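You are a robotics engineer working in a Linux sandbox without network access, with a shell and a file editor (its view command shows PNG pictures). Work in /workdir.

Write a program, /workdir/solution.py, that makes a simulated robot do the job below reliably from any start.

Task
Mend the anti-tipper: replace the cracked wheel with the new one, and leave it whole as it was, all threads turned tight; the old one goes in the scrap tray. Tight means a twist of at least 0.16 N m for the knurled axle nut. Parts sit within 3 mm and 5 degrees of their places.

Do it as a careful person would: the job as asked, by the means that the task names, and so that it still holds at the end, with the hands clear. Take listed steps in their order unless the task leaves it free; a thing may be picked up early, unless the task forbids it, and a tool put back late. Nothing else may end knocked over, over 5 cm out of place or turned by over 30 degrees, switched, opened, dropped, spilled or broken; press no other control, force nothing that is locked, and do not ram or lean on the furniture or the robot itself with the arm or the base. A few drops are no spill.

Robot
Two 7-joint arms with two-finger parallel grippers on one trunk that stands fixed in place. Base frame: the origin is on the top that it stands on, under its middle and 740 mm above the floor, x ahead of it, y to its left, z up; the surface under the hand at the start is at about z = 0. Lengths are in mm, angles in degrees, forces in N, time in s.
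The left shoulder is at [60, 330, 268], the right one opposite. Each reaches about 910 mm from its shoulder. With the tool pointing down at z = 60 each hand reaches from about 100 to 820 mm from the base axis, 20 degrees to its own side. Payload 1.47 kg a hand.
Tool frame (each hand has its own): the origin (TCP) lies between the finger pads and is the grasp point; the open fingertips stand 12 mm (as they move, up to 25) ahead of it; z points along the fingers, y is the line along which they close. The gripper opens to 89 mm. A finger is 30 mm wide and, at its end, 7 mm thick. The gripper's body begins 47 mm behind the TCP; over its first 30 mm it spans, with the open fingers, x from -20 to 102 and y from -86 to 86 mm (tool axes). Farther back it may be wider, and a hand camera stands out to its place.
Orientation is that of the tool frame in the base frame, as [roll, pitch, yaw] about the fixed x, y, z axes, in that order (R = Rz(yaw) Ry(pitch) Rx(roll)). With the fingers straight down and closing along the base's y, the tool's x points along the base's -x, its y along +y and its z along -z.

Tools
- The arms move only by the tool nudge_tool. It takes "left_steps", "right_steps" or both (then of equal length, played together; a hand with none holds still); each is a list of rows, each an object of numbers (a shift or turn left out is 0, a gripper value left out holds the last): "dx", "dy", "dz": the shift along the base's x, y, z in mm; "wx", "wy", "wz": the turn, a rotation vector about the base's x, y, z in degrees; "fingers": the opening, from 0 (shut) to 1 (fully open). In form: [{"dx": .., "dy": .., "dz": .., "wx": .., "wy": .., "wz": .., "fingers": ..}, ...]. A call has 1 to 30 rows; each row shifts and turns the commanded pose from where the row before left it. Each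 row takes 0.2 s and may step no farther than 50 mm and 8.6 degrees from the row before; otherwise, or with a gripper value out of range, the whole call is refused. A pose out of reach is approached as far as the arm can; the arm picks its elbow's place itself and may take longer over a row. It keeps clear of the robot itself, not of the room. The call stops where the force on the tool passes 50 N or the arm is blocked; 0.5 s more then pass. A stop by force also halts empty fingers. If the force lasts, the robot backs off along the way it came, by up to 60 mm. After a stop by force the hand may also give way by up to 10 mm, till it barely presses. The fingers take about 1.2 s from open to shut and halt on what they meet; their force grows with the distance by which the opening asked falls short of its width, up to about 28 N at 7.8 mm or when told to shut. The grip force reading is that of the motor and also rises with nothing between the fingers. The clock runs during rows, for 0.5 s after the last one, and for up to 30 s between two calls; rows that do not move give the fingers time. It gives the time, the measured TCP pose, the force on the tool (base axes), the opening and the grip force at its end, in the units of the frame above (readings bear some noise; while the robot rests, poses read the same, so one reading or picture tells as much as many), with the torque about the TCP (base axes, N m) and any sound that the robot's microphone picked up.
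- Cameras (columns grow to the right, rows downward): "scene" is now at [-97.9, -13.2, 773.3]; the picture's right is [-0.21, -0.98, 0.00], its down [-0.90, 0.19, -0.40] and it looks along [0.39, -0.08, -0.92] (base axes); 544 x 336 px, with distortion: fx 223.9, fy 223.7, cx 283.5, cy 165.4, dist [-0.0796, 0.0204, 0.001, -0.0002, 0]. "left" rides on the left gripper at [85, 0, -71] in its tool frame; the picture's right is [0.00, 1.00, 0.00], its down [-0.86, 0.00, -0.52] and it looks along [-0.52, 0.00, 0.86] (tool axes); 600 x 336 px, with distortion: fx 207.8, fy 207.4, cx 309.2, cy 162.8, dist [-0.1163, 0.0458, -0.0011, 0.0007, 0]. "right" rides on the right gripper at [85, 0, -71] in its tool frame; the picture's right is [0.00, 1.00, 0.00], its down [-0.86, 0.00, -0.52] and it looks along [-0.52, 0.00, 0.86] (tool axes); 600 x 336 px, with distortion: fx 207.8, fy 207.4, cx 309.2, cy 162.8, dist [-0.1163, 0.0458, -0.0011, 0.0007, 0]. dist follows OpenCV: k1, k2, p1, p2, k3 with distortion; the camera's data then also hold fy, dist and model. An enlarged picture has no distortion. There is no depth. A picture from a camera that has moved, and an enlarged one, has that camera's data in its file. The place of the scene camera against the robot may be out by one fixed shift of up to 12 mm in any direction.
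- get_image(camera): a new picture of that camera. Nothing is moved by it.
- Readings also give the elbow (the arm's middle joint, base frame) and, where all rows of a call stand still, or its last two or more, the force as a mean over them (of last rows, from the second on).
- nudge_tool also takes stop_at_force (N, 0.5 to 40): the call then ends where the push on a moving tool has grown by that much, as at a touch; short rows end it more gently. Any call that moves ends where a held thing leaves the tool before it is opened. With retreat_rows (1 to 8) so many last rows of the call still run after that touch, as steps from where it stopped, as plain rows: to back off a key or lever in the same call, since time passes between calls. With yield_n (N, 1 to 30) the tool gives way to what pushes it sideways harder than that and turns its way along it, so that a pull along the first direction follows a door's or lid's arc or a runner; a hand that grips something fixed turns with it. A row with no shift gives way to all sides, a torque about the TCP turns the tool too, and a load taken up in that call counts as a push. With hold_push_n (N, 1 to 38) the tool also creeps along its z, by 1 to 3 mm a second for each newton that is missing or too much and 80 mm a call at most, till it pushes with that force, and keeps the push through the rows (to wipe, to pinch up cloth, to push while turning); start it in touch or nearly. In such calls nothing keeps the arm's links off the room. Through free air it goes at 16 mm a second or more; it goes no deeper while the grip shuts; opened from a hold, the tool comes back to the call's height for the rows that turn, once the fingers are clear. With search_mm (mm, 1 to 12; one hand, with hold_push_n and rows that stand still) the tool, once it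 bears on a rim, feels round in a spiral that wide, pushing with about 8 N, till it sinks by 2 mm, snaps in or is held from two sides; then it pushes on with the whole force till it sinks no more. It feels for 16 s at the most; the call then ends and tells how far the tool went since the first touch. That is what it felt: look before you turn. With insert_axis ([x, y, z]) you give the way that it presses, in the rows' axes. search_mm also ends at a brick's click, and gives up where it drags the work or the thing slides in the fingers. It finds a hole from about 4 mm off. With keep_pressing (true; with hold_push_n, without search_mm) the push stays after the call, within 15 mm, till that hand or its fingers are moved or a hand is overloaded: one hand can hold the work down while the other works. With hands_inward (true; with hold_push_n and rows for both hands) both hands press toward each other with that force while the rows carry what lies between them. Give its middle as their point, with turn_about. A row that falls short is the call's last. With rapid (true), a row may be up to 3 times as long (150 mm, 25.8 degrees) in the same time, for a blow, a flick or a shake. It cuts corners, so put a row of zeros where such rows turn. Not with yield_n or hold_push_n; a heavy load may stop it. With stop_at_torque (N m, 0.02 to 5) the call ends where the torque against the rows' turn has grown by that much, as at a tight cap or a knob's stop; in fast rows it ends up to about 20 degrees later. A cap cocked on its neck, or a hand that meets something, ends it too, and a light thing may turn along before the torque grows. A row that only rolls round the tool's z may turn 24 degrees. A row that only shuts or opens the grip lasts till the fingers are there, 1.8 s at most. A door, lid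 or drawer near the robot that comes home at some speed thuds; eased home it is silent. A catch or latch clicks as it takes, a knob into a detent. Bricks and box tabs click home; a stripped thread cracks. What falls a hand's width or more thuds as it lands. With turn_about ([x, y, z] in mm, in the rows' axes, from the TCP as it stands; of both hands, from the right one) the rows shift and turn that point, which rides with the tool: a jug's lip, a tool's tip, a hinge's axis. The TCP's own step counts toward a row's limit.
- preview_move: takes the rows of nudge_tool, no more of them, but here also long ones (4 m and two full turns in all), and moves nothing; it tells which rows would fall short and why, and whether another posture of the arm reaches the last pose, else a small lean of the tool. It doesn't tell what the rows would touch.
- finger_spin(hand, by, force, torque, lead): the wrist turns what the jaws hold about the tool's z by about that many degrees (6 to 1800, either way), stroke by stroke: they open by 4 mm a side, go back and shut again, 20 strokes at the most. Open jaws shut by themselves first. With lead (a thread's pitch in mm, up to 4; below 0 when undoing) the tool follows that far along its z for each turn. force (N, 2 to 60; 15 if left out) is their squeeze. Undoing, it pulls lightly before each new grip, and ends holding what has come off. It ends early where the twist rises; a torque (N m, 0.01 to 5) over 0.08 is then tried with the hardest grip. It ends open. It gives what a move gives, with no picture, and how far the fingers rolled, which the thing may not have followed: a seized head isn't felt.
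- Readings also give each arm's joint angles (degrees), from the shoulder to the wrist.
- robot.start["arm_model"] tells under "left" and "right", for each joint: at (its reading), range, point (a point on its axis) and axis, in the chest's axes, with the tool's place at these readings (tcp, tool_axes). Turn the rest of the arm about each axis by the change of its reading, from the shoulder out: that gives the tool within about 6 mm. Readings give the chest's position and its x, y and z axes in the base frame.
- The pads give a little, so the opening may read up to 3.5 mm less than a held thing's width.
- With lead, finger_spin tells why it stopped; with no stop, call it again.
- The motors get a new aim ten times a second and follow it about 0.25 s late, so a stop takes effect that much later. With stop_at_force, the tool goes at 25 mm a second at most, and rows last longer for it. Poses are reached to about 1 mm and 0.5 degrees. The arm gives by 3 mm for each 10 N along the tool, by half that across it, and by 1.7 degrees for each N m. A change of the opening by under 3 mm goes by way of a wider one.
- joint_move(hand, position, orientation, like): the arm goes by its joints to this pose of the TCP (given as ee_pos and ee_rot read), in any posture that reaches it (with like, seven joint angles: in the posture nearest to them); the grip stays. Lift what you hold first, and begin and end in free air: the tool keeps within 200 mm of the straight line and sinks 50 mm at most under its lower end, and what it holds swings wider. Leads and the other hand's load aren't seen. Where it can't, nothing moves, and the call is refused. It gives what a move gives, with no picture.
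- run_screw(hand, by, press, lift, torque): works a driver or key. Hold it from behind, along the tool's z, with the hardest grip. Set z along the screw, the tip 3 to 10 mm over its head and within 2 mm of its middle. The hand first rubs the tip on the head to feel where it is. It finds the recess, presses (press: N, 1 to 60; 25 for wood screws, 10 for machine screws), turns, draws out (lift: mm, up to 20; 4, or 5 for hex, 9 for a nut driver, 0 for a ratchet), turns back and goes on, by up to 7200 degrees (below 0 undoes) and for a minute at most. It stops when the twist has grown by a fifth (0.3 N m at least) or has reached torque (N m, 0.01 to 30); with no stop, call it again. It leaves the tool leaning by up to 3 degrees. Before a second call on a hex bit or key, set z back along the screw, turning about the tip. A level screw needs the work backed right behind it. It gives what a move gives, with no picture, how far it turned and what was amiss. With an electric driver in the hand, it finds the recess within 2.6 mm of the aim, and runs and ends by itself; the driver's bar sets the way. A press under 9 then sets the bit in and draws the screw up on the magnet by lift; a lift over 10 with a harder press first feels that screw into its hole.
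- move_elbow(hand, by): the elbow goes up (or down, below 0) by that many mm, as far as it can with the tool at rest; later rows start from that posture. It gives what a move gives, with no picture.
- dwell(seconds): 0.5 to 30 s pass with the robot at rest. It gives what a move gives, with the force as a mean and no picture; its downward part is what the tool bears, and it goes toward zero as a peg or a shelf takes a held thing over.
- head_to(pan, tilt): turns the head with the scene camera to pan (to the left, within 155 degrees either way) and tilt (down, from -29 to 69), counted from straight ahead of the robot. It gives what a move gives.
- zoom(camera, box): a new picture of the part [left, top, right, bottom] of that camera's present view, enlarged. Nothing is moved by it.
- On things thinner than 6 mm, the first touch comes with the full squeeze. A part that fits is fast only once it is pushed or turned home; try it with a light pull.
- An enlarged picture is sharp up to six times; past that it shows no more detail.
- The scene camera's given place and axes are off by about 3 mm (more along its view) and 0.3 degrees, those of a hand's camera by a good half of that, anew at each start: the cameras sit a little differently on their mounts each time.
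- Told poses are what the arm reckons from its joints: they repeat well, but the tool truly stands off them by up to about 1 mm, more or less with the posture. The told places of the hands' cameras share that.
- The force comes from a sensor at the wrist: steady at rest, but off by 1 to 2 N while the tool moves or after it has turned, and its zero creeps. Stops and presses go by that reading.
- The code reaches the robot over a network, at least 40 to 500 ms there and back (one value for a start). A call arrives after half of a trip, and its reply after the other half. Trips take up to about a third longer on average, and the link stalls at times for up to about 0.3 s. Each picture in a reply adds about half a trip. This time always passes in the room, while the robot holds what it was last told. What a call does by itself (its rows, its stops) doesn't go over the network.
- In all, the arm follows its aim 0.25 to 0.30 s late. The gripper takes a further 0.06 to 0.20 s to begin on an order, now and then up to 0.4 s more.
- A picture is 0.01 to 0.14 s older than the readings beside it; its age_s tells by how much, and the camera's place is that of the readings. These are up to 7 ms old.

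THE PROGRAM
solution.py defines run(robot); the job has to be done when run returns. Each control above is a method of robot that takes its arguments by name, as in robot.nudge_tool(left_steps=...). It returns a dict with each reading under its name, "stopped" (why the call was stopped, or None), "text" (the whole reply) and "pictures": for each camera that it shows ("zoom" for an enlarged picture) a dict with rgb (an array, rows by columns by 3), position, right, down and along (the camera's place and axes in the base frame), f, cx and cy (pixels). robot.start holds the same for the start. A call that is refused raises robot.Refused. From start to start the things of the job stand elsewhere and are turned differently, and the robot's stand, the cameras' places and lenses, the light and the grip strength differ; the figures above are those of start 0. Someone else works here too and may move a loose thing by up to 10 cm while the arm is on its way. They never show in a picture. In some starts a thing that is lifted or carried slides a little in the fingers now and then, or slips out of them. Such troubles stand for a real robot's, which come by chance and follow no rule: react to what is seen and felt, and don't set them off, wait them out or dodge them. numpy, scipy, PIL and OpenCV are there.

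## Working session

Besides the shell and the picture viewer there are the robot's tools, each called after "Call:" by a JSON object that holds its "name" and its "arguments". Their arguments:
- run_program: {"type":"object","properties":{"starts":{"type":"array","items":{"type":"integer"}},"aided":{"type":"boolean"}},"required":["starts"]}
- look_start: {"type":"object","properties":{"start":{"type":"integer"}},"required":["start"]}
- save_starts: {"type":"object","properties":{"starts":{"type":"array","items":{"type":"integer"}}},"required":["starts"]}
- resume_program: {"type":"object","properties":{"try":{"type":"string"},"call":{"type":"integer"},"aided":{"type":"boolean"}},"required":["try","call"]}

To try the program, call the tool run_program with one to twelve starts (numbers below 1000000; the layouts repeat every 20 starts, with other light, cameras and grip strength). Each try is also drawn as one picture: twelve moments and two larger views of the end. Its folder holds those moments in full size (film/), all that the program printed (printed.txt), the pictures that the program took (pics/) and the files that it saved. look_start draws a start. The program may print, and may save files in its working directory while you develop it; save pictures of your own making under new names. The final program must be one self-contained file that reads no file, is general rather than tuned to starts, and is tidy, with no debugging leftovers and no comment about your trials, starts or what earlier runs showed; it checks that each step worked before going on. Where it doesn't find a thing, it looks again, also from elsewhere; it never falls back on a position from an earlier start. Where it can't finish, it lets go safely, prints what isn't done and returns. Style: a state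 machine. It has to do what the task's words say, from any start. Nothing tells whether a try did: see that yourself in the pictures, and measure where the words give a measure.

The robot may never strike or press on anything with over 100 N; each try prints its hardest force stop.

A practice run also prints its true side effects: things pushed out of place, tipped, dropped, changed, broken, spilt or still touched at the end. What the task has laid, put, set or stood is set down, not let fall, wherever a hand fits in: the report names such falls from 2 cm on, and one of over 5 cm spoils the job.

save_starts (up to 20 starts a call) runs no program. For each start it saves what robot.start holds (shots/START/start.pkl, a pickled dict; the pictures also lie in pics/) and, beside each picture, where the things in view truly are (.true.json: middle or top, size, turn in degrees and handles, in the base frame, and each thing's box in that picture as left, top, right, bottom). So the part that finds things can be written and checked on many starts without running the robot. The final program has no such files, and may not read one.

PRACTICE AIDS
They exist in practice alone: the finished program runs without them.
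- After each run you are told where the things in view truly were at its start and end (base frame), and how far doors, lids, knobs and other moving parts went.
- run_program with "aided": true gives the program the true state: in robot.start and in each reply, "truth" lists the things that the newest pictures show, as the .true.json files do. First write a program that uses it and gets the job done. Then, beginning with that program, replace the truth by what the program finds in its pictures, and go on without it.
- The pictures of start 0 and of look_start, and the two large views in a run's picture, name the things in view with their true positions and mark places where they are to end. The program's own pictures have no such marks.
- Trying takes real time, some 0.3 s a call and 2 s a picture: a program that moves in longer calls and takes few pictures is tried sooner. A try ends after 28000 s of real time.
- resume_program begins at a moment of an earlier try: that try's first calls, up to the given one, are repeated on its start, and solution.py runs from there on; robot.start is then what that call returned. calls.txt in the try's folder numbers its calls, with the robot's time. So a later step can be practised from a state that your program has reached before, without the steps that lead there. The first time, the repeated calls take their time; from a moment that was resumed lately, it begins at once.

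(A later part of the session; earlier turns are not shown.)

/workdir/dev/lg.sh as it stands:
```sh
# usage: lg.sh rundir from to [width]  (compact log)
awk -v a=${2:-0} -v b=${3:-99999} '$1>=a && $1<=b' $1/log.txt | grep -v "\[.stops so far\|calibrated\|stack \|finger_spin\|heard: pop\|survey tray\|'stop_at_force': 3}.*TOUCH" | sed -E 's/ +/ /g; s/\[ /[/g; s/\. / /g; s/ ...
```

Call:
{"name": "run_program", "arguments": {"starts": [52,53,54,55,56,57,58,59,64,65,69,71]}}

```text
start 52: the program ran to its end; ended at 894 s after 330 calls; force stops 0; side effects: none; picture: runs/035_start52/film.png
truly, at the start (base frame, mm): new wheel middle [123.0, -52.0, 11.0], turned 104.0 degrees; knurled axle nut middle [200.0, 50.0, 74.0], turned -90.0 degrees; axle cap middle [200.0, 50.0, 89.0], turned -90.0 degrees; cracked wheel middle [200.0, 50.0, 55.0], turned -90.0 degrees; scrap tray top [239.0, 142.0, 4.0], turned 50.0 degrees; wheel leaflet middle [508.0, 26.0, 133.0], turned -96.0 degrees; scrap tray middle [239.0, 142.0, 15.0], turned 50.0 degrees; safety goggles middle [490.0, 380.0, 37.0], turned -96.0 degrees; angle bracket middle [385.0, 370.0, 30.0], turned -65.0 degrees; masking tape middle [490.0, -290.0, 13.0], turned -90.0 degrees; marker pen middle [385.0, -340.0, 9.0], turned -82.0 degrees
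truly, at the end (base frame, mm): new wheel middle [200.0, 50.0, 55.0], turned -17.0 degrees; knurled axle nut middle [200.0, 50.0, 74.0], turned -172.0 degrees; axle cap middle [200.0, 50.0, 89.0], turned -90.0 degrees; cracked wheel middle [240.0, 144.0, 15.0], turned -89.0 degrees; scrap tray top [239.0, 142.0, 4.0], turned 50.0 degrees; angle bracket middle [385.0, 370.0, 30.0], turned -65.0 degrees; marker pen middle [385.0, -340.0, 9.0], turned -82.0 degrees; safety goggles middle [490.0, 380.0, 37.0], turned -96.0 degrees; nail brush middle [380.0, -490.0, 17.0], turned -100.0 degrees; sanding block middle [380.0, 520.0, 15.0], turned -78.0 degrees; glue bottle middle [480.0, 550.0, 88.0], turned -80.0 degrees; masking tape middle [490.0, -290.0, 13.0], turned -90.0 degrees; spring clamp middle [502.0, -459.0, 12.0], turned -85.0 degrees; scrap tray middle [239.0, 142.0, 15.0], turned 50.0 degrees; oil can middle [600.0, -460.0, 93.0], turned -75.0 degrees
The nut is tight: 0.30 N m.
The anti-tipper is mended.

start 53: the program ran to its end; ended at 816 s after 295 calls; force stops 0; side effects: none; picture: runs/035_start53/film.png
truly, at the start (base frame, mm): new wheel middle [162.0, -68.0, 11.0], turned 168.0 degrees; knurled axle nut middle [250.0, -100.0, 74.0], turned -90.0 degrees; axle cap middle [250.0, -100.0, 89.0], turned -90.0 degrees; cracked wheel middle [250.0, -100.0, 55.0], turned -90.0 degrees; scrap tray top [331.0, -95.0, 4.0], turned 78.0 degrees; wheel leaflet middle [534.0, -120.0, 133.0], turned -85.0 degrees; scrap tray middle [331.0, -95.0, 15.0], turned 78.0 degrees; marker pen middle [435.0, -490.0, 9.0], turned -82.0 degrees; masking tape middle [540.0, -440.0, 13.0], turned -90.0 degrees; nail brush middle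 [430.0, -640.0, 17.0], turned -100.0 degrees
truly, at the end (base frame, mm): new wheel middle [250.0, -100.0, 55.0], turned -176.0 degrees; knurled axle nut middle [250.0, -100.0, 74.0], turned 143.0 degrees; axle cap middle [250.0, -100.0, 89.0], turned -90.0 degrees; cracked wheel middle [329.0, -93.0, 15.0], turned -150.0 degrees; scrap tray top [331.0, -95.0, 4.0], turned 78.0 degrees; sanding block middle [430.0, 370.0, 15.0], turned -78.0 degrees; glue bottle middle [530.0, 400.0, 88.0], turned -80.0 degrees; angle bracket middle [435.0, 220.0, 30.0], turned -65.0 degrees; marker pen middle [435.0, -490.0, 9.0], turned -82.0 degrees; safety goggles middle [540.0, 230.0, 37.0], turned -96.0 degrees; masking tape middle [540.0, -440.0, 13.0], turned -90.0 degrees; wheel leaflet middle [534.0, -120.0, 133.0], turned -85.0 degrees; scrap tray middle [331.0, -95.0, 15.0], turned 78.0 degrees
The nut is tight: 0.39 N m.
The anti-tipper is mended.

start 54: the program ran to its end; ended at 905 s after 296 calls; force stops 0; side effects: none; picture: runs/035_start54/film.png
truly, at the start (base frame, mm): new wheel middle [130.0, 10.0, 11.0], turned 149.0 degrees; knurled axle nut middle [150.0, -50.0, 74.0], turned -90.0 degrees; axle cap middle [150.0, -50.0, 89.0], turned -90.0 degrees; cracked wheel middle [150.0, -50.0, 55.0], turned -90.0 degrees; scrap tray top [69.0, 146.0, 4.0], turned -97.0 degrees; wheel leaflet middle [401.0, -72.0, 133.0], turned -90.0 degrees; masking tape middle [440.0, -390.0, 13.0], turned -90.0 degrees; safety goggles middle [440.0, 280.0, 37.0], turned -96.0 degrees; marker pen middle [335.0, -440.0, 9.0], turned -82.0 degrees; tape measure middle [570.0, -380.0, 33.0], turned -70.0 degrees; angle bracket middle [335.0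, 270.0, 30.0], turned -65.0 degrees; box of wood screws middle [565.0, 270.0, 26.0], turned -85.0 degrees; spring clamp middle [452.0, -559.0, 12.0], turned -85.0 degrees; nail brush middle [330.0, -590.0, 17.0], turned -100.0 degrees; scrap tray middle [69.0, 146.0, 15.0], turned -97.0 degrees
truly, at the end (base frame, mm): new wheel middle [150.0, -50.0, 55.0], turned 152.0 degrees; knurled axle nut middle [150.0, -50.0, 74.0], turned -1.0 degrees; axle cap middle [150.0, -50.0, 89.0], turned 105.0 degrees; cracked wheel middle [69.0, 147.0, 15.0], turned -105.0 degrees; scrap tray top [69.0, 146.0, 4.0], turned -97.0 degrees; glue bottle middle [430.0, 450.0, 88.0], turned -80.0 degrees; safety goggles middle [440.0, 280.0, 37.0], turned -96.0 degrees; sanding block middle [330.0, 420.0, 15.0], turned -78.0 degrees; angle bracket middle [335.0, 270.0, 30.0], turned -65.0 degrees; marker pen middle [335.0, -440.0, 9.0], turned -82.0 degrees; masking tape middle [440.0, -390.0, 13.0], turned -90.0 degrees; nail brush middle [330.0, -590.0, 17.0], turned -100.0 degrees; wheel leaflet middle [401.0, -72.0, 133.0], turned -90.0 degrees; duct tape middle [550.0, 430.0, 24.0], turned -90.0 degrees; tape measure middle [570.0, -380.0, 33.0], turned -70.0 degrees; spring clamp middle [452.0, -559.0, 12.0], turned -85.0 degrees
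The nut is tight: 0.37 N m.
The anti-tipper is mended.

start 55: the program ran to its end; ended at 856 s after 299 calls; force stops 0; side effects: none; picture: runs/035_start55/film.png
truly, at the start (base frame, mm): new wheel middle [103.0, -30.0, 11.0], turned 160.0 degrees; knurled axle nut middle [150.0, -100.0, 74.0], turned -90.0 degrees; axle cap middle [150.0, -100.0, 89.0], turned -90.0 degrees; cracked wheel middle [150.0, -100.0, 55.0], turned -90.0 degrees; scrap tray top [93.0, 166.0, 4.0], turned -99.0 degrees; wheel leaflet middle [393.0, -124.0, 133.0], turned -92.0 degrees; tape measure middle [570.0, -430.0, 33.0], turned -70.0 degrees; masking tape middle [440.0, -440.0, 13.0], turned -90.0 degrees; oil can middle [550.0, -609.0, 93.0], turned -75.0 degrees; marker pen middle [335.0, -490.0, 9.0], turned -82.0 degrees; spring clamp middle [452.0, -609.0, 12.0], turned -85.0 degrees; safety goggles middle [440.0, 230.0, 37.0], turned -96.0 degrees; box of wood screws middle [565.0, 220.0, 26.0], turned -85.0 degrees; nail brush middle [330.0, -640.0, 17.0], turned -100.0 degrees; angle bracket middle [335.0, 220.0, 30.0], turned -65.0 degrees
truly, at the end (base frame, mm): new wheel middle [150.0, -100.0, 55.0], turned -110.0 degrees; knurled axle nut middle [150.0, -100.0, 74.0], turned -105.0 degrees; axle cap middle [150.0, -100.0, 89.0], turned -89.0 degrees; cracked wheel middle [90.0, 166.0, 15.0], turned -135.0 degrees; scrap tray top [93.0, 166.0, 4.0], turned -99.0 degrees; glue bottle middle [430.0, 400.0, 88.0], turned -80.0 degrees; sanding block middle [330.0, 370.0, 15.0], turned -78.0 degrees; safety goggles middle [440.0, 230.0, 37.0], turned -96.0 degrees; angle bracket middle [335.0, 220.0, 30.0], turned -65.0 degrees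; marker pen middle [335.0, -490.0, 9.0], turned -82.0 degrees; wheel leaflet middle [393.0, -124.0, 133.0], turned -92.0 degrees; masking tape middle [440.0, -440.0, 13.0], turned -90.0 degrees; duct tape middle [550.0, 380.0, 24.0], turned -90.0 degrees; tape measure middle [570.0, -430.0, 33.0], turned -70.0 degrees; nail brush middle [330.0, -640.0, 17.0], turned -100.0 degrees; scrap tray middle [93.0, 166.0, 15.0], turned -99.0 degrees
The nut is tight: 0.33 N m.
The anti-tipper is mended.

start 56: the program ran to its end; ended at 791 s after 296 calls; force stops 0; side effects: none; picture: runs/035_start56/film.png
truly, at the start (base frame, mm): new wheel middle [226.0, -153.0, 11.0], turned 22.0 degrees; knurled axle nut middle [150.0, 0.0, 74.0], turned -90.0 degrees; axle cap middle [150.0, 0.0, 89.0], turned -90.0 degrees; cracked wheel middle [150.0, 0.0, 55.0], turned -90.0 degrees; scrap tray top [143.0, 140.0, 4.0], turned 102.0 degrees; wheel leaflet middle [454.0, -10.0, 133.0], turned -79.0 degrees; safety goggles middle [440.0, 330.0, 37.0], turned -96.0 degrees; angle bracket middle [335.0, 320.0, 30.0], turned -65.0 degrees; scrap tray middle [143.0, 140.0, 15.0], turned 102.0 degrees; masking tape middle [440.0, -340.0, 13.0], turned -90.0 degrees; box of wood screws middle [565.0, 320.0, 26.0], turned -85.0 degrees; marker pen middle [335.0, -390.0, 9.0], turned -82.0 degrees; tape measure middle [570.0, -330.0, 33.0], turned -70.0 degrees
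truly, at the end (base frame, mm): new wheel middle [150.0, 0.0, 55.0], turned 67.0 degrees; knurled axle nut middle [150.0, 0.0, 74.0], turned 75.0 degrees; axle cap middle [150.0, 0.0, 89.0], turned -105.0 degrees; cracked wheel middle [142.0, 142.0, 15.0], turned -90.0 degrees; scrap tray top [143.0, 140.0, 4.0], turned 102.0 degrees; safety goggles middle [440.0, 330.0, 37.0], turned -96.0 degrees; angle bracket middle [335.0, 320.0, 30.0], turned -65.0 degrees; glue bottle middle [430.0, 500.0, 88.0], turned -80.0 degrees; marker pen middle [335.0, -390.0, 9.0], turned -82.0 degrees; sanding block middle [330.0, 470.0, 15.0], turned -78.0 degrees; masking tape middle [440.0, -340.0, 13.0], turned -90.0 degrees; nail brush middle [330.0, -540.0, 17.0], turned -100.0 degrees; spring clamp middle [452.0, -509.0, 12.0], turned -85.0 degrees; tape measure middle [570.0, -330.0, 33.0], turned -70.0 degrees; duct tape middle [550.0, 480.0, 24.0], turned -90.0 degrees; box of wood screws middle [565.0, 320.0, 26.0], turned -85.0 degrees
The nut is tight: 0.32 N m.
The anti-tipper is mended.

start 57: the program ran to its end; ended at 817 s after 304 calls; force stops 0; side effects: none; picture: runs/035_start57/film.png
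truly, at the start (base frame, mm): new wheel middle [331.0, -54.0, 11.0], turned 78.0 degrees; knurled axle nut middle [200.0, -50.0, 74.0], turned -90.0 degrees; axle cap middle [200.0, -50.0, 89.0], turned -90.0 degrees; cracked wheel middle [200.0, -50.0, 55.0], turned -90.0 degrees; scrap tray top [105.0, 166.0, 4.0], turned -82.0 degrees; wheel leaflet middle [494.0, -90.0, 133.0], turned -94.0 degrees; marker pen middle [385.0, -440.0, 9.0], turned -82.0 degrees; masking tape middle [490.0, -390.0, 13.0], turned -90.0 degrees; tape measure middle [620.0, -380.0, 33.0], turned -70.0 degrees; angle bracket middle [385.0, 270.0, 30.0], turned -65.0 degrees; safety goggles middle [490.0, 280.0, 37.0], turned -96.0 degrees; scrap tray middle [105.0, 166.0, 15.0], turned -82.0 degrees; nail brush middle [380.0, -590.0, 17.0], turned -100.0 degrees
truly, at the end (base frame, mm): new wheel middle [200.0, -50.0, 55.0], turned -1.0 degrees; knurled axle nut middle [200.0, -50.0, 74.0], turned -22.0 degrees; axle cap middle [200.0, -50.0, 89.0], turned -72.0 degrees; cracked wheel middle [106.0, 166.0, 15.0], turned -45.0 degrees; scrap tray top [105.0, 166.0, 4.0], turned -82.0 degrees; sanding block middle [380.0, 420.0, 15.0], turned -78.0 degrees; glue bottle middle [480.0, 450.0, 88.0], turned -80.0 degrees; angle bracket middle [385.0, 270.0, 30.0], turned -65.0 degrees; safety goggles middle [490.0, 280.0, 37.0], turned -96.0 degrees; marker pen middle [385.0, -440.0, 9.0], turned -82.0 degrees; masking tape middle [490.0, -390.0, 13.0], turned -90.0 degrees; nail brush middle [380.0, -590.0, 17.0], turned -100.0 degrees; wheel leaflet middle [494.0, -90.0, 133.0], turned -94.0 degrees; scrap tray middle [105.0, 166.0, 15.0], turned -82.0 degrees; spring clamp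 middle [502.0, -559.0, 12.0], turned -85.0 degrees; duct tape middle [600.0, 430.0, 24.0], turned -90.0 degrees
The nut is tight: 0.38 N m.
The anti-tipper is mended.

start 58: the program ran to its end; ended at 901 s after 288 calls; force stops 0; side effects: none; picture: runs/035_start58/film.png
truly, at the start (base frame, mm): new wheel middle [130.0, 14.0, 11.0], turned 82.0 degrees; knurled axle nut middle [250.0, -50.0, 74.0], turned -90.0 degrees; axle cap middle [250.0, -50.0, 89.0], turned -90.0 degrees; cracked wheel middle [250.0, -50.0, 55.0], turned -90.0 degrees; scrap tray top [274.0, 160.0, 4.0], turned -80.0 degrees; wheel leaflet middle [498.0, -66.0, 133.0], turned -82.0 degrees; masking tape middle [540.0, -390.0, 13.0], turned -90.0 degrees; scrap tray middle [274.0, 160.0, 15.0], turned -80.0 degrees; marker pen middle [435.0, -440.0, 9.0], turned -82.0 degrees; angle bracket middle [435.0, 270.0, 30.0], turned -65.0 degrees; safety goggles middle [540.0, 280.0, 37.0], turned -96.0 degrees; tape measure middle [670.0, -380.0, 33.0], turned -70.0 degrees
truly, at the end (base frame, mm): new wheel middle [250.0, -50.0, 55.0], turned 162.0 degrees; knurled axle nut middle [250.0, -50.0, 74.0], turned -135.0 degrees; axle cap middle [250.0, -50.0, 89.0], turned -30.0 degrees; cracked wheel middle [273.0, 161.0, 15.0], turned -105.0 degrees; scrap tray top [274.0, 160.0, 4.0], turned -80.0 degrees; sanding block middle [430.0, 420.0, 15.0], turned -78.0 degrees; angle bracket middle [435.0, 270.0, 30.0], turned -65.0 degrees; marker pen middle [435.0, -440.0, 9.0], turned -82.0 degrees; glue bottle middle [530.0, 450.0, 88.0], turned -80.0 degrees; safety goggles middle [540.0, 280.0, 37.0], turned -96.0 degrees; scrap tray middle [274.0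, 160.0, 15.0], turned -80.0 degrees; masking tape middle [540.0, -390.0, 13.0], turned -90.0 degrees; nail brush middle [430.0, -590.0, 17.0], turned -100.0 degrees; wheel leaflet middle [498.0, -66.0, 133.0], turned -82.0 degrees
The nut is tight: 0.40 N m.
The anti-tipper is mended.

start 59: the program ran to its end; ended at 1191 s after 469 calls; force stops 2, the hardest at 57 N; side effects: none; picture: runs/035_start59/film.png
truly, at the start (base frame, mm): new wheel middle [320.0, 185.0, 11.0], turned 44.0 degrees; knurled axle nut middle [250.0, 100.0, 74.0], turned -90.0 degrees; axle cap middle [250.0, 100.0, 89.0], turned -90.0 degrees; cracked wheel middle [250.0, 100.0, 55.0], turned -90.0 degrees; scrap tray top [140.0, 123.0, 4.0], turned -111.0 degrees; wheel leaflet middle [521.0, 97.0, 133.0], turned -90.0 degrees; angle bracket middle [435.0, 420.0, 30.0], turned -65.0 degrees; safety goggles middle [540.0, 430.0, 37.0], turned -96.0 degrees; masking tape middle [540.0, -240.0, 13.0], turned -90.0 degrees; scrap tray middle [140.0, 123.0, 15.0], turned -111.0 degrees; sanding block middle [430.0, 570.0, 15.0], turned -78.0 degrees; glue bottle middle [530.0, 600.0, 88.0], turned -80.0 degrees; tape measure middle [670.0, -230.0, 33.0], turned -70.0 degrees; marker pen middle [435.0, -290.0, 9.0], turned -82.0 degrees
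truly, at the end (base frame, mm): new wheel middle [250.0, 100.0, 55.0], turned -88.0 degrees; knurled axle nut middle [250.0, 100.0, 74.0], turned 83.0 degrees; axle cap middle [250.0, 100.0, 89.0], turned 179.0 degrees; cracked wheel middle [141.0, 123.0, 15.0], turned -75.0 degrees; scrap tray top [140.0, 123.0, 4.0], turned -111.0 degrees; nail brush middle [430.0, -440.0, 17.0], turned -100.0 degrees; angle bracket middle [435.0, 420.0, 30.0], turned -65.0 degrees; marker pen middle [435.0, -290.0, 9.0], turned -82.0 degrees; safety goggles middle [540.0, 430.0, 37.0], turned -96.0 degrees; sanding block middle [430.0, 570.0, 15.0], turned -78.0 degrees; spring clamp middle [552.0, -409.0, 12.0], turned -85.0 degrees; masking tape middle [540.0, -240.0, 13.0], turned -90.0 degrees; wheel leaflet middle [521.0, 97.0, 133.0], turned -90.0 degrees; glue bottle middle [530.0, 600.0, 88.0], turned -80.0 degrees; scrap tray middle [140.0, 123.0, 15.0], turned -111.0 degrees
The nut is tight: 0.33 N m.
While trying to put on the cap: the axle cap has left the fingers.
The anti-tipper is mended.

start 64: the program ran to its end; ended at 1077 s after 397 calls; force stops 0; side effects: none; picture: runs/035_start64/film.png
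truly, at the start (base frame, mm): new wheel middle [79.0, 227.0, 11.0], turned 95.0 degrees; knurled axle nut middle [150.0, 50.0, 74.0], turned -90.0 degrees; axle cap middle [150.0, 50.0, 89.0], turned -90.0 degrees; cracked wheel middle [150.0, 50.0, 55.0], turned -90.0 degrees; scrap tray top [219.0, 83.0, 4.0], turned 109.0 degrees; wheel leaflet middle [445.0, 4.0, 133.0], turned -92.0 degrees; safety goggles middle [440.0, 380.0, 37.0], turned -96.0 degrees; angle bracket middle [335.0, 370.0, 30.0], turned -65.0 degrees; scrap tray middle [219.0, 83.0, 15.0], turned 109.0 degrees; tape measure middle [570.0, -280.0, 33.0], turned -70.0 degrees; masking tape middle [440.0, -290.0, 13.0], turned -90.0 degrees; glue bottle middle [430.0, 550.0, 88.0], turned -80.0 degrees; sanding block middle [330.0, 520.0, 15.0], turned -78.0 degrees; box of wood screws middle [565.0, 370.0, 26.0], turned -85.0 degrees
truly, at the end (base frame, mm): new wheel middle [150.0, 50.0, 55.0], turned -98.0 degrees; knurled axle nut middle [150.0, 50.0, 74.0], turned 44.0 degrees; axle cap middle [150.0, 50.0, 89.0], turned -90.0 degrees; cracked wheel middle [219.0, 84.0, 15.0], turned -90.0 degrees; scrap tray top [219.0, 82.0, 4.0], turned 109.0 degrees; safety goggles middle [440.0, 380.0, 37.0], turned -96.0 degrees; angle bracket middle [335.0, 370.0, 30.0], turned -65.0 degrees; marker pen middle [335.0, -340.0, 9.0], turned -82.0 degrees; nail brush middle [330.0, -490.0, 17.0], turned -100.0 degrees; glue bottle middle [430.0, 550.0, 88.0], turned -80.0 degrees; masking tape middle [440.0, -290.0, 13.0], turned -90.0 degrees; sanding block middle [330.0, 520.0, 15.0], turned -78.0 degrees; spring clamp middle [452.0, -459.0, 12.0], turned -85.0 degrees; oil can middle [550.0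, -460.0, 93.0], turned -75.0 degrees; tape measure middle [570.0, -280.0, 33.0], turned -70.0 degrees; box of wood screws middle [565.0, 370.0, 26.0], turned -85.0 degrees
While trying to put on the new wheel: the new wheel has left the fingers.
The nut is tight: 0.34 N m.
The anti-tipper is mended.

start 65: the program ran to its end; ended at 970 s after 320 calls; force stops 0; side effects: none; picture: runs/035_start65/film.png
truly, at the start (base frame, mm): new wheel middle [249.0, 162.0, 11.0], turned 97.0 degrees; knurled axle nut middle [200.0, 50.0, 74.0], turned -90.0 degrees; axle cap middle [200.0, 50.0, 89.0], turned -90.0 degrees; cracked wheel middle [200.0, 50.0, 55.0], turned -90.0 degrees; scrap tray top [44.0, 179.0, 4.0], turned 19.0 degrees; wheel leaflet middle [453.0, 41.0, 133.0], turned -89.0 degrees; glue bottle middle [480.0, 550.0, 88.0], turned -80.0 degrees; safety goggles middle [490.0, 380.0, 37.0], turned -96.0 degrees; sanding block middle [380.0, 520.0, 15.0], turned -78.0 degrees; angle bracket middle [385.0, 370.0, 30.0], turned -65.0 degrees; duct tape middle [600.0, 530.0, 24.0], turned -90.0 degrees; box of wood screws middle [615.0, 370.0, 26.0], turned -85.0 degrees; masking tape middle [490.0, -290.0, 13.0], turned -90.0 degrees
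truly, at the end (base frame, mm): new wheel middle [200.0, 50.0, 55.0], turned 52.0 degrees; knurled axle nut middle [200.0, 50.0, 74.0], turned 75.0 degrees; axle cap middle [200.0, 50.0, 89.0], turned -91.0 degrees; cracked wheel middle [41.0, 186.0, 15.0], turned 165.0 degrees; scrap tray top [44.0, 179.0, 4.0], turned 19.0 degrees; angle bracket middle [385.0, 370.0, 30.0], turned -65.0 degrees; marker pen middle [385.0, -340.0, 9.0], turned -82.0 degrees; safety goggles middle [490.0, 380.0, 37.0], turned -96.0 degrees; nail brush middle [380.0, -490.0, 17.0], turned -100.0 degrees; sanding block middle [380.0, 520.0, 15.0], turned -78.0 degrees; glue bottle middle [480.0, 550.0, 88.0], turned -80.0 degrees; masking tape middle [490.0, -290.0, 13.0], turned -90.0 degrees; spring clamp middle [502.0, -459.0, 12.0], turned -85.0 degrees; wheel leaflet middle [453.0, 41.0, 133.0], turned -89.0 degrees; oil can middle [600.0, -460.0, 93.0], turned -75.0 degrees
The nut is tight: 0.28 N m.
The anti-tipper is mended.

start 69: the program ran to its end; ended at 783 s after 304 calls; force stops 0; side effects: none; picture: runs/035_start69/film.png
truly, at the start (base frame, mm): new wheel middle [247.0, 115.0, 11.0], turned 51.0 degrees; knurled axle nut middle [200.0, 50.0, 74.0], turned -90.0 degrees; axle cap middle [200.0, 50.0, 89.0], turned -90.0 degrees; cracked wheel middle [200.0, 50.0, 55.0], turned -90.0 degrees; scrap tray top [32.0, 146.0, 4.0], turned 87.0 degrees; safety goggles middle [490.0, 380.0, 37.0], turned -96.0 degrees; wheel leaflet middle [540.0, -1.0, 133.0], turned -94.0 degrees; glue bottle middle [480.0, 550.0, 88.0], turned -80.0 degrees; angle bracket middle [385.0, 370.0, 30.0], turned -65.0 degrees; box of wood screws middle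 [615.0, 370.0, 26.0], turned -85.0 degrees; sanding block middle [380.0, 520.0, 15.0], turned -78.0 degrees; duct tape middle [600.0, 530.0, 24.0], turned -90.0 degrees; tape measure middle [620.0, -280.0, 33.0], turned -70.0 degrees; masking tape middle [490.0, -290.0, 13.0], turned -90.0 degrees
truly, at the end (base frame, mm): new wheel middle [200.0, 50.0, 55.0], turned -13.0 degrees; knurled axle nut middle [200.0, 50.0, 74.0], turned 105.0 degrees; axle cap middle [200.0, 50.0, 89.0], turned -90.0 degrees; cracked wheel middle [29.0, 147.0, 15.0], turned -60.0 degrees; scrap tray top [32.0, 146.0, 4.0], turned 87.0 degrees; angle bracket middle [385.0, 370.0, 30.0], turned -65.0 degrees; safety goggles middle [490.0, 380.0, 37.0], turned -96.0 degrees; marker pen middle [385.0, -340.0, 9.0], turned -82.0 degrees; nail brush middle [380.0, -490.0, 17.0], turned -100.0 degrees; sanding block middle [380.0, 520.0, 15.0], turned -78.0 degrees; glue bottle middle [480.0, 550.0, 88.0], turned -80.0 degrees; masking tape middle [490.0, -290.0, 13.0], turned -90.0 degrees; spring clamp middle [502.0, -459.0, 12.0], turned -85.0 degrees; oil can middle [600.0, -459.0, 93.0], turned -75.0 degrees
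The nut is tight: 0.31 N m.
The anti-tipper is mended.

start 71: the program ran to its end; ended at 829 s after 289 calls; force stops 0; side effects: none; picture: runs/035_start71/film.png
truly, at the start (base frame, mm): new wheel middle [245.0, -29.0, 11.0], turned 65.0 degrees; knurled axle nut middle [200.0, 0.0, 74.0], turned -90.0 degrees; axle cap middle [200.0, 0.0, 89.0], turned -90.0 degrees; cracked wheel middle [200.0, 0.0, 55.0], turned -90.0 degrees; scrap tray top [214.0, 253.0, 4.0], turned -96.0 degrees; wheel leaflet middle [457.0, -27.0, 133.0], turned -76.0 degrees; safety goggles middle [490.0, 330.0, 37.0], turned -96.0 degrees; angle bracket middle [385.0, 320.0, 30.0], turned -65.0 degrees; scrap tray middle [214.0, 253.0, 15.0], turned -96.0 degrees; box of wood screws middle [615.0, 320.0, 26.0], turned -85.0 degrees; glue bottle middle [480.0, 500.0, 88.0], turned -80.0 degrees; sanding block middle [380.0, 470.0, 15.0], turned -78.0 degrees; masking tape middle [490.0, -340.0, 13.0], turned -90.0 degrees; marker pen middle [385.0, -390.0, 9.0], turned -82.0 degrees; duct tape middle [600.0, 480.0, 24.0], turned -90.0 degrees; tape measure middle [620.0, -330.0, 33.0], turned -70.0 degrees
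truly, at the end (base frame, mm): new wheel middle [200.0, 0.0, 55.0], turned -9.0 degrees; knurled axle nut middle [200.0, 0.0, 74.0], turned -45.0 degrees; axle cap middle [200.0, 0.0, 89.0], turned 120.0 degrees; cracked wheel middle [214.0, 255.0, 15.0], turned -90.0 degrees; scrap tray top [214.0, 253.0, 4.0], turned -96.0 degrees; angle bracket middle [385.0, 320.0, 30.0], turned -65.0 degrees; safety goggles middle [490.0, 330.0, 37.0], turned -96.0 degrees; marker pen middle [385.0, -390.0, 9.0], turned -82.0 degrees; sanding block middle [380.0, 470.0, 15.0], turned -78.0 degrees; glue bottle middle [480.0, 500.0, 88.0], turned -80.0 degrees; scrap tray middle [214.0, 253.0, 15.0], turned -96.0 degrees; nail brush middle [380.0, -540.0, 17.0], turned -100.0 degrees; masking tape middle [490.0, -340.0, 13.0], turned -90.0 degrees; spring clamp middle [502.0, -509.0, 12.0], turned -85.0 degrees
The nut is tight: 0.41 N m.
The anti-tipper is mended.
```

```bash
cd /workdir; grep -n "SETBACK\|GUARDED\|limit\|drag" runs/035_*/log.txt | cut -c1-260; n=$(grep -m1 "left the fingers" runs/035_start59/log.txt | awk '{print $1}'); sh dev/lg.sh runs/035_start59 $((n-8)) 999 200 | grep -v joint_move | head -70
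```

```text
runs/035_start52/log.txt:6:  10   11.7    GUARDED left [190.  58. 140.   0.   0. -90.]
runs/035_start52/log.txt:63: 154  479.2    drag [-28.9 -34.5   0. ] [ 96.2 -83.1  49.1  -0.4 -23.9  75.4]
runs/035_start54/log.txt:49: 114  413.2    GUARDED right [ 74. 142. 140.   0.   0.  30.]
runs/035_start55/log.txt:41:  89  371.1    GUARDED right [215. -39. 140.   0.   0. 195.]
runs/035_start55/log.txt:103: 275  813.4    GUARDED left [ 150.6 -100.1  140.     0.     0.    15. ]
runs/035_start56/log.txt:6:  10   11.3    GUARDED left [137.   0. 140.   0.   0. -90.]
runs/035_start59/log.txt:101: 268  810.4 SETBACK the axle cap has left the fingers
runs/035_start59/log.txt:111: 285  823.1    GUARDED left [375.3 100.  140.    0.  -35.    0. ]
runs/035_start59/log.txt:116: 303  868.8    drag [-44.3   7.8   0. ] [364.  112.   37.7   0.8 -65.1 -45.7]
runs/035_start59/log.txt:120: 311  885.8    GUARDED left [378.3 106.  140.    0.  -35.    0. ]
runs/035_start59/log.txt:124: 328  932.0 nudge_tool left {'hold_push_n': 6} [368.6, 106.6, 46.1] [178.1, -41.3, 2.2] op 0.0 ['stopped in row 21 (left hand): the force on the tool passed its limit at 57 N (the readings are from after the stop); the commanded po
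runs/035_start59/log.txt:125: 328  932.0    drag [-45.   0.   0.] [368.6 106.6  46.1  -1.9 -41.3   2.2]
runs/035_start59/log.txt:128: 335  940.0    GUARDED left [378.3 106.  140.    0.  -35.    0. ]
runs/035_start59/log.txt:132: 352  984.8 nudge_tool left {'hold_push_n': 6} [371.6, 106.6, 45.6] [178.1, -42.0, 2.6] op 0.0 ['stopped in row 20 (left hand): the force on the tool passed its limit at 52 N (the readings are from after the stop); the commanded po
runs/035_start59/log.txt:133: 352  984.8    drag [-45.   0.   0.] [371.6 106.6  45.6  -1.9 -42.    2.6]
runs/035_start59/log.txt:136: 359  992.6    GUARDED left [378.3 106.  140.    0.  -35.    0. ]
runs/035_start59/log.txt:139: 366 1018.9    GUARDED left [ 386.1  103.2  140.     0.    12.  -171.9]
runs/035_start64/log.txt:6:  10   12.4    GUARDED left [140.  45. 140.   0.   0. -90.]
runs/035_start64/log.txt:74: 211  612.3 SETBACK the new wheel has left the fingers
runs/035_start64/log.txt:89: 251  684.3    GUARDED right [150.6  48.7 140.    0.  -12.  -60. ]
runs/035_start69/log.txt:6:  10   11.4    GUARDED left [195.  49. 140.   0.   0. -90.]
runs/035_start69/log.txt:42:  94  336.3    GUARDED right [341. -12. 140.   0.   0. 195.]
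 260 794.4 rest cap [333.4 78.3 7.1] tilt 0.0 b 0 m 0.94
 267 805.9 grip left cap [0 -0 20.] 0 op 18.0 q [93 10 -48 149 16 26 -134.] elbow [94 245 551.]
 268 810.4 left {'stop_at_force': 20} [334.7, 78.5, 115.6] [179.9, 0.0, -165.0] op 0.0 ['stopped in row 20 (left hand): the held thing left the tool; the commanded pose is now the measured one']
 268 810.4 SETBACK the cap has left the fingers
 268 810.4 > recover cap
 270 812.1 plan cap left [249.6 100.5 108.8 0 0 -165] cost 0 pv 2 clear 27
 274 814.2 on axle cap NONE None
 275 814.2 plan cap left [249.6 100.5 108.8 0 0 -135] cost 0 pv 1 clear 21
 279 817.2 on axle cap NONE None
 279 817.2 > put_on_cap
 279 817.2 > pick_up cap
 285 823.1 plan cap left [375.3 100 31.2 0 -35 0] x10 cost 80 pv 2 clear -11
 285 823.1 GUARDED left [375.3 100 140 0 -35 0]
 291 847.9 rest cap [391.1 98.7 8.9] tilt 90.8 b -2 m 1.00
 292 847.9 plan cap left [376 110.6 45.7 0 -65 -45] TOP x-15 cost 37 pv 1 clear 3
 298 857.2 rest cap [391.8 98 8.9] tilt 89.3 b -2 m 1.00
 303 868.8 left {'hold_push_n': 6} [364.0, 112.0, 37.7] [-179.2, -65.1, -45.7] op 0.0 ["left hand out of reach, row 11 (row 11: the arm would meet the robot's body; short by 2.0 mm and 0.0 degrees)"]
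 303 868.8 drag [-44.3 7.8 0] [364 112 37.7 0.8 -65.1 -45.7]
 311 885.8 plan cap left [378.3 106 31.2 0 -35 0] x10 cost 94 pv 3 clear -14
 311 885.8 GUARDED left [378.3 106 140 0 -35 0]
 317 911.1 rest cap [395.1 104.1 9.7] tilt 116.0 b 8 m 0.85
 318 911.1 plan cap left [385.1 103.9 53 0 -45 0] TOP x-15 cost 69 pv 1 clear -3
 323 917.7 rest cap [395.7 104.4 9.7] tilt 117.9 b 9 m 0.83
 328 932.0 left {'hold_push_n': 6} [368.6, 106.6, 46.1] [178.1, -41.3, 2.2] op 0.0 ['stopped in row 21 (left hand): the force on the tool passed its limit at 57 N (the readings are from after the stop
 328 932.0 drag [-45 0 0.] [368.6 106.6 46.1 -1.9 -41.3 2.2]
 335 940.0 plan cap left [378.3 106 31.2 0 -35 0] x10 cost 95 pv 3 clear -16
 335 940.0 GUARDED left [378.3 106 140 0 -35 0]
 341 965.1 rest cap [395.2 104.2 9.7] tilt 116.1 b 8 m 0.89
 342 965.1 plan cap left [385.2 103.9 53 0 -45 0] TOP x-15 cost 69 pv 1 clear -3
 347 971.8 rest cap [395.3 104.2 9.7] tilt 118.5 b 7 m 0.83
 352 984.8 left {'hold_push_n': 6} [371.6, 106.6, 45.6] [178.1, -42.0, 2.6] op 0.0 ['stopped in row 20 (left hand): the force on the tool passed its limit at 52 N (the readings are from after the stop
 352 984.8 drag [-45 0 0.] [371.6 106.6 45.6 -1.9 -42 2.6]
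 359 992.6 plan cap left [378.3 106 31.2 0 -35 0] x10 cost 94 pv 3 clear -14
 359 992.6 GUARDED left [378.3 106 140 0 -35 0]
 365 1018.9 rest cap [395.1 104.5 9.7] tilt 116.2 b 8 m 0.86
 366 1018.9 plan cap left [386.1 103.2 29.9 0 12 -171.9] x-5 cost 96 pv 1 clear -6
 366 1018.9 GUARDED left [386.1 103.2 140 0 12 -171.9]
 370 1028.3 rest cap [396.7 104.9 9.8] tilt 122.0 b 8 m 0.97
 377 1039.2 grip left cap [-4.7 -0 21.6] 134 op 17.6 q [87 11 -48 151 -5 14 -128.] elbow [104 244 549.]
 378 1044.5 > set_aside left
 379 1044.5 plan cap left [314 205.8 31.2 0 35 -90] x-4 cost 49 pv 2 clear 8
 385 1064.0 > pick_up cap
 391 1069.1 plan cap left [318 219 27.2 0 0 -30] cost 4 pv 2 clear 9
 396 1078.6 rest cap [314 219.3 8.9] tilt 85.5 b 87 m 0.86
 397 1078.6 plan cap left [314.2 222.5 31 0 -35 -92.7] x-10 cost 12 pv 1 clear 34
 401 1085.1 rest cap [314.4 219 8.8] tilt 86.4 b 88 m 1.00
 408 1095.6 grip left cap [-10 -0 20.] 51 op 17.6 q [74 -57 -104 166 -55 31 -65.] elbow [41 586 418.]
 409 1100.7 > set_aside left
 410 1100.7 plan cap left [323 160.7 31.2 0 35 90] x-10 cost 9 pv 2 clear 21
 418 1126.1 > pick_up cap
 424 1131.2 plan cap left [323 144 27.2 0 0 45] cost 3 pv 2 clear 14
 429 1140.0 rest cap [320.1 143.9 7.1] tilt 0.0 b 0 m 0.97
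 430 1140.0 plan cap left [320.1 143.9 27.1 0 0 45] cost 0 pv 1 clear 17
 434 1144.3 rest cap [320.4 144.2 7.1] tilt 0.0 b 0 m 0.97
 441 1155.6 grip left cap [-0 -0 20.] 0 op 17.6 q [60 -2 -25 160 -2 22 82.] elbow [98 307 562.]
 443 1160.9 plan cap left [249.6 100.5 108.8 0 0 45] x0 cost 0 pv 2 clear 32
 447 1163.6 held cap [250.1 100.4 117.9] tilt 0.9 b -128 m 1.00
 450 1170.4 left {'hold_push_n': 14.0, 'search_mm': 4} [248.8, 99.5, 107.7] [179.9, 0.1, 44.8] op 17.2 ['the left tool went since the first touch: [-0.7, -0.3, -1.0]', 'heard: snap', 'stopped in row 9
 453 1171.7 on axle cap [249.1 100.2 87.6] tilt 0.8 b -143 m 0.98
 453 1171.7 > check
 461 1179.9 plan cap left [249.6 100.5 108.8 0 0 0] cost 3 pv 2 clear 28
```

```bash
cd /workdir && sh dev/lg.sh runs/035_start52 115 200 170 | grep -v joint_move | head -30; echo; grep -h -A12 "FACES" runs/034_start29/log.txt | grep -v "joint_move\|survey" | cut -c1-170 | head -24; for f in runs/034_*/log.txt; do grep -H "  drag\|hold_push_n': 6}" $f | cut -c10-230; done
```

```text
 115 398.2 grip left cracked wheel [0 0 14.] 0.0 op 57.6 q [46 -13 18 160 7 32 -2.] elbow [37 330 565.]
 118 403.1 plan cracked wheel left [242 142 29.2 0 0 -60] cost 1 pv 1 clear 14
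 120 405.6 tray Tray(centre=array([240., 144.]), yaw=51) None
 125 421.2 > scrap_wheel
 130 424.7 > put_on_wheel
 130 424.7 > pick_up new wheel
 133 424.7 plan new wheel right [120.6 -63.8 27.9 0 -24 60] x10 cost 51 pv 3 clear -6
 138 445.9 rest new wheel [123.6 -51.4 11.2] tilt 0.0 b 0 m 0.73
 139 445.9 rest new wheel [123.6 -51.4 11.3] tilt 0.0 b 0 m 0.72
 140 445.9 rest new wheel [45.5 -2.3 27.6] tilt 58.8 b -179 m 0.47
 145 445.9 plan new wheel right [124.5 -48.1 55.1 0 -24 75] TOP x-15 cost 19 pv 5 clear 3
 149 462.4 rest new wheel [123.6 -51.6 11.1] tilt 0.0 b 0 m 0.82
 154 479.2 drag [-28.9 -34.5 0] [96.2 -83.1 49.1 -0.4 -23.9 75.4]
 162 493.0 plan new wheel right [116.6 -68.8 27.9 0 -24 60] x10 cost 40 pv 3 clear -3
 167 507.4 rest new wheel [119 -57.3 11.2] tilt 0.0 b 0 m 0.75
 168 507.4 rest new wheel [119 -57.3 11.3] tilt 0.0 b 0 m 0.75
 169 507.4 rest new wheel [24.5 -41.6 28.8] tilt 79.6 b 125 m 0.51
 170 507.4 plan new wheel right [111.6 -70.1 28 0 -24 60] x10 cost 14 pv 1 clear 3
 174 524.4 rest new wheel [118.9 -57.1 11.3] tilt 0.0 b 0 m 0.71
 175 524.4 rest new wheel [118.8 -57.1 11.2] tilt 0.0 b 0 m 0.73
 176 524.4 rest new wheel [6.3 -36.6 28.8] tilt 87.2 b 87 m 0.53
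 183 549.9 grip right new wheel [6.8 -0 21.3] -24 op 57.2 q [133 -37 -75 176 -110 35 100.] elbow [209 -415 511.]
 185 555.1 plan new wheel right [193.2 63.3 71.7 0 -24 -60] x6 cost 3 pv 2 clear 11
 191 563.5 held new wheel [200.5 51.7 122.7] tilt 2.6 b -58 m 0.97
 194 574.1 right {'hold_push_n': 6.0, 'search_mm': 4} [193.3, 62.1, 71.6] [180.0, -24.4, -60.1] op 57.2 ['the right tool went since the first touch: [-0.5, -0.3, -21.1]',
 197 578.8 plan new wheel right [200.6 50.4 69 0 0 -60] cost 2 pv 1 clear 4

 854 1260.3    plan axle nut left [ 405.2  276.3   33.8    0.    24.  -132.1] FACES x5 cost 30 previews 1 clear 3
 860 1269.0    rest axle nut [408.  278.4  13.5] tilt 90.5 b -42 m 0.88 ERR [ 1.   0.4 -0.5] true tilt 90
 867 1279.8    grip left axle nut [ 5. -0. 20.] 157 op 14.0 q [104. -60. -89. 154. -95.  78. -50.] elbow [173. 562. 416.]
 868 1284.9 > set_aside left
 869 1284.9    plan axle nut left [ 280.5   91.3   33.5    0.     0.  -120. ] FACES x4 cost 2 previews 2 clear 17
 873 1296.9 nudge_tool left {'stop_at_force': 3} [279.6, 91.8, 34.2] [-179.9, 0.0, -119.8] op 14.0 ['stopped in row 13 (left hand): TOUCH']
 882 1310.5    plan axle nut left [286.   89.   27.2   0.    0.    0. ]   cost 3 previews 2 clear 32
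 887 1322.7    rest axle nut [278.7  90.5  13.5] tilt 90.3 b -30 m 0.89 ERR [-0.3 -0.5 -0.5] true tilt 90
 888 1322.7    plan axle nut left [277.8  91.   35.9   0.   24.  -30.5]  x10 cost 13 previews 1 clear 9
 892 1327.8    rest axle nut [278.1  91.4  13.5] tilt 90.6 b -30 m 0.95 ERR [-0.9  0.4 -0.5] true tilt 90
 899 1338.5    grip left axle nut [10. -0. 20.] -67 op 27.5 q [  1.  15.  43. 138.  -5.  55.  18.] elbow [172. 293. 541.]
 900 1343.4 > set_aside left
 901 1343.4    plan axle nut left [ 288.6   33.4   30.4    0.   -45.  -120. ]  x10 cost 11 previews 2 clear 17
 904 1358.1 nudge_tool left {'stop_at_force': 3} [288.8, 32.0, 28.1] [179.9, -45.1, -120.1] op 27.5 ['stopped in row 16 (left hand): TOUCH']
 906 1364.5 > pick_up axle nut
start24/log.txt: 350  827.4    drag [ 15.4 -42.3   0. ] [272.8 -42.1  30.8   0.1 -12.1 -44.8]
start24/log.txt: 414  940.6    drag [ 15.4 -42.3   0. ] [269.3 -41.4  40.4  -0.2 -11.8 -74.8]
start24/log.txt: 481 1082.2    drag [-15.4  42.3   0. ] [254.2 -95.7  37.6  -0.2   0.3 180.3]
start24/log.txt: 641 1511.0    drag [-23.   19.3   0. ] [ 262.  -118.4   40.5    0.1   -0.2   89.9]
start24/log.txt: 671 1569.7    drag [-28.9  34.5   0. ] [251.3 -89.8  27.1   0.    0.1  90.1]
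start24/log.txt: 770 1734.0    drag [-28.2  10.3   0. ] [ 217.8 -100.4   34.7    0.2   34.9  195.5]
start24/log.txt: 794 1786.0    drag [-28.2  10.3   0. ] [217.1 -96.5  38.6  -0.2  34.9 180. ]
start29/log.txt: 403  794.5    drag [-34.5 -28.9   0. ] [383.7 266.4  34.1  -0.1 -64.9  30.1]
start29/log.txt: 545  963.8    drag [-28.9 -34.5   0. ] [388.2 258.1  43.3  -0.1 -65.   30.1]
start29/log.txt: 766 1200.5    drag [-19.3 -23.    0. ] [ 393.5  258.4   46.2   -0.1   35.  -150. ]
start29/log.txt: 929 1398.8    drag [30.  0.  0.] [310.   16.   38.4   0.3   0.1   0.1]
start31/log.txt: 372  913.5    drag [ 19.3 -23.    0. ] [ 277.   -13.5   38.1   -0.2   -0.1 -150.4]
start32/log.txt: 186  450.1    drag [ 2.6 14.8  0. ] [207.1 115.8  55.4  -0.2   0.3 -45. ]
start32/log.txt: 210  499.2    drag [28.9 34.5  0. ] [241.1 159.5  50.2   0.    0.   45.1]
start32/log.txt: 234  549.2    drag [28.9 34.5  0. ] [267.1 193.3  50.   -0.1   0.   45.1]
start32/log.txt: 365  761.0    drag [-28.9 -34.5   0. ] [ 99.  -75.   45.1   0.   -0.3 -15.1]
start35/log.txt: 242  550.2    drag [-29.5  -5.2   0. ] [ 80.3  60.9  84.   -0.1  -0.5 -29.8]
start36/log.txt: 352  758.1    drag [ 19.3 -23.    0. ] [253.9 -29.4  49.2   0.    0.    0.1]
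start38/log.txt: 299  738.1    drag [15. 26.  0.] [318.  -75.9  38.4   0.1   0.1 180.2]
start38/log.txt: 370  855.0    drag [  5.1 -14.1   0. ] [324.6 -95.8  38.6  -0.6   0.2 180.1]
start38/log.txt: 467 1064.1    drag [-42.3  15.4   0. ] [ 184.6 -242.1   38.1    0.1    0.6 -195. ]
start39/log.txt: 286  649.9    drag [-45.   0.   0.] [ 339.9   95.8   48.4    0.3   24.4 -164.7]
```

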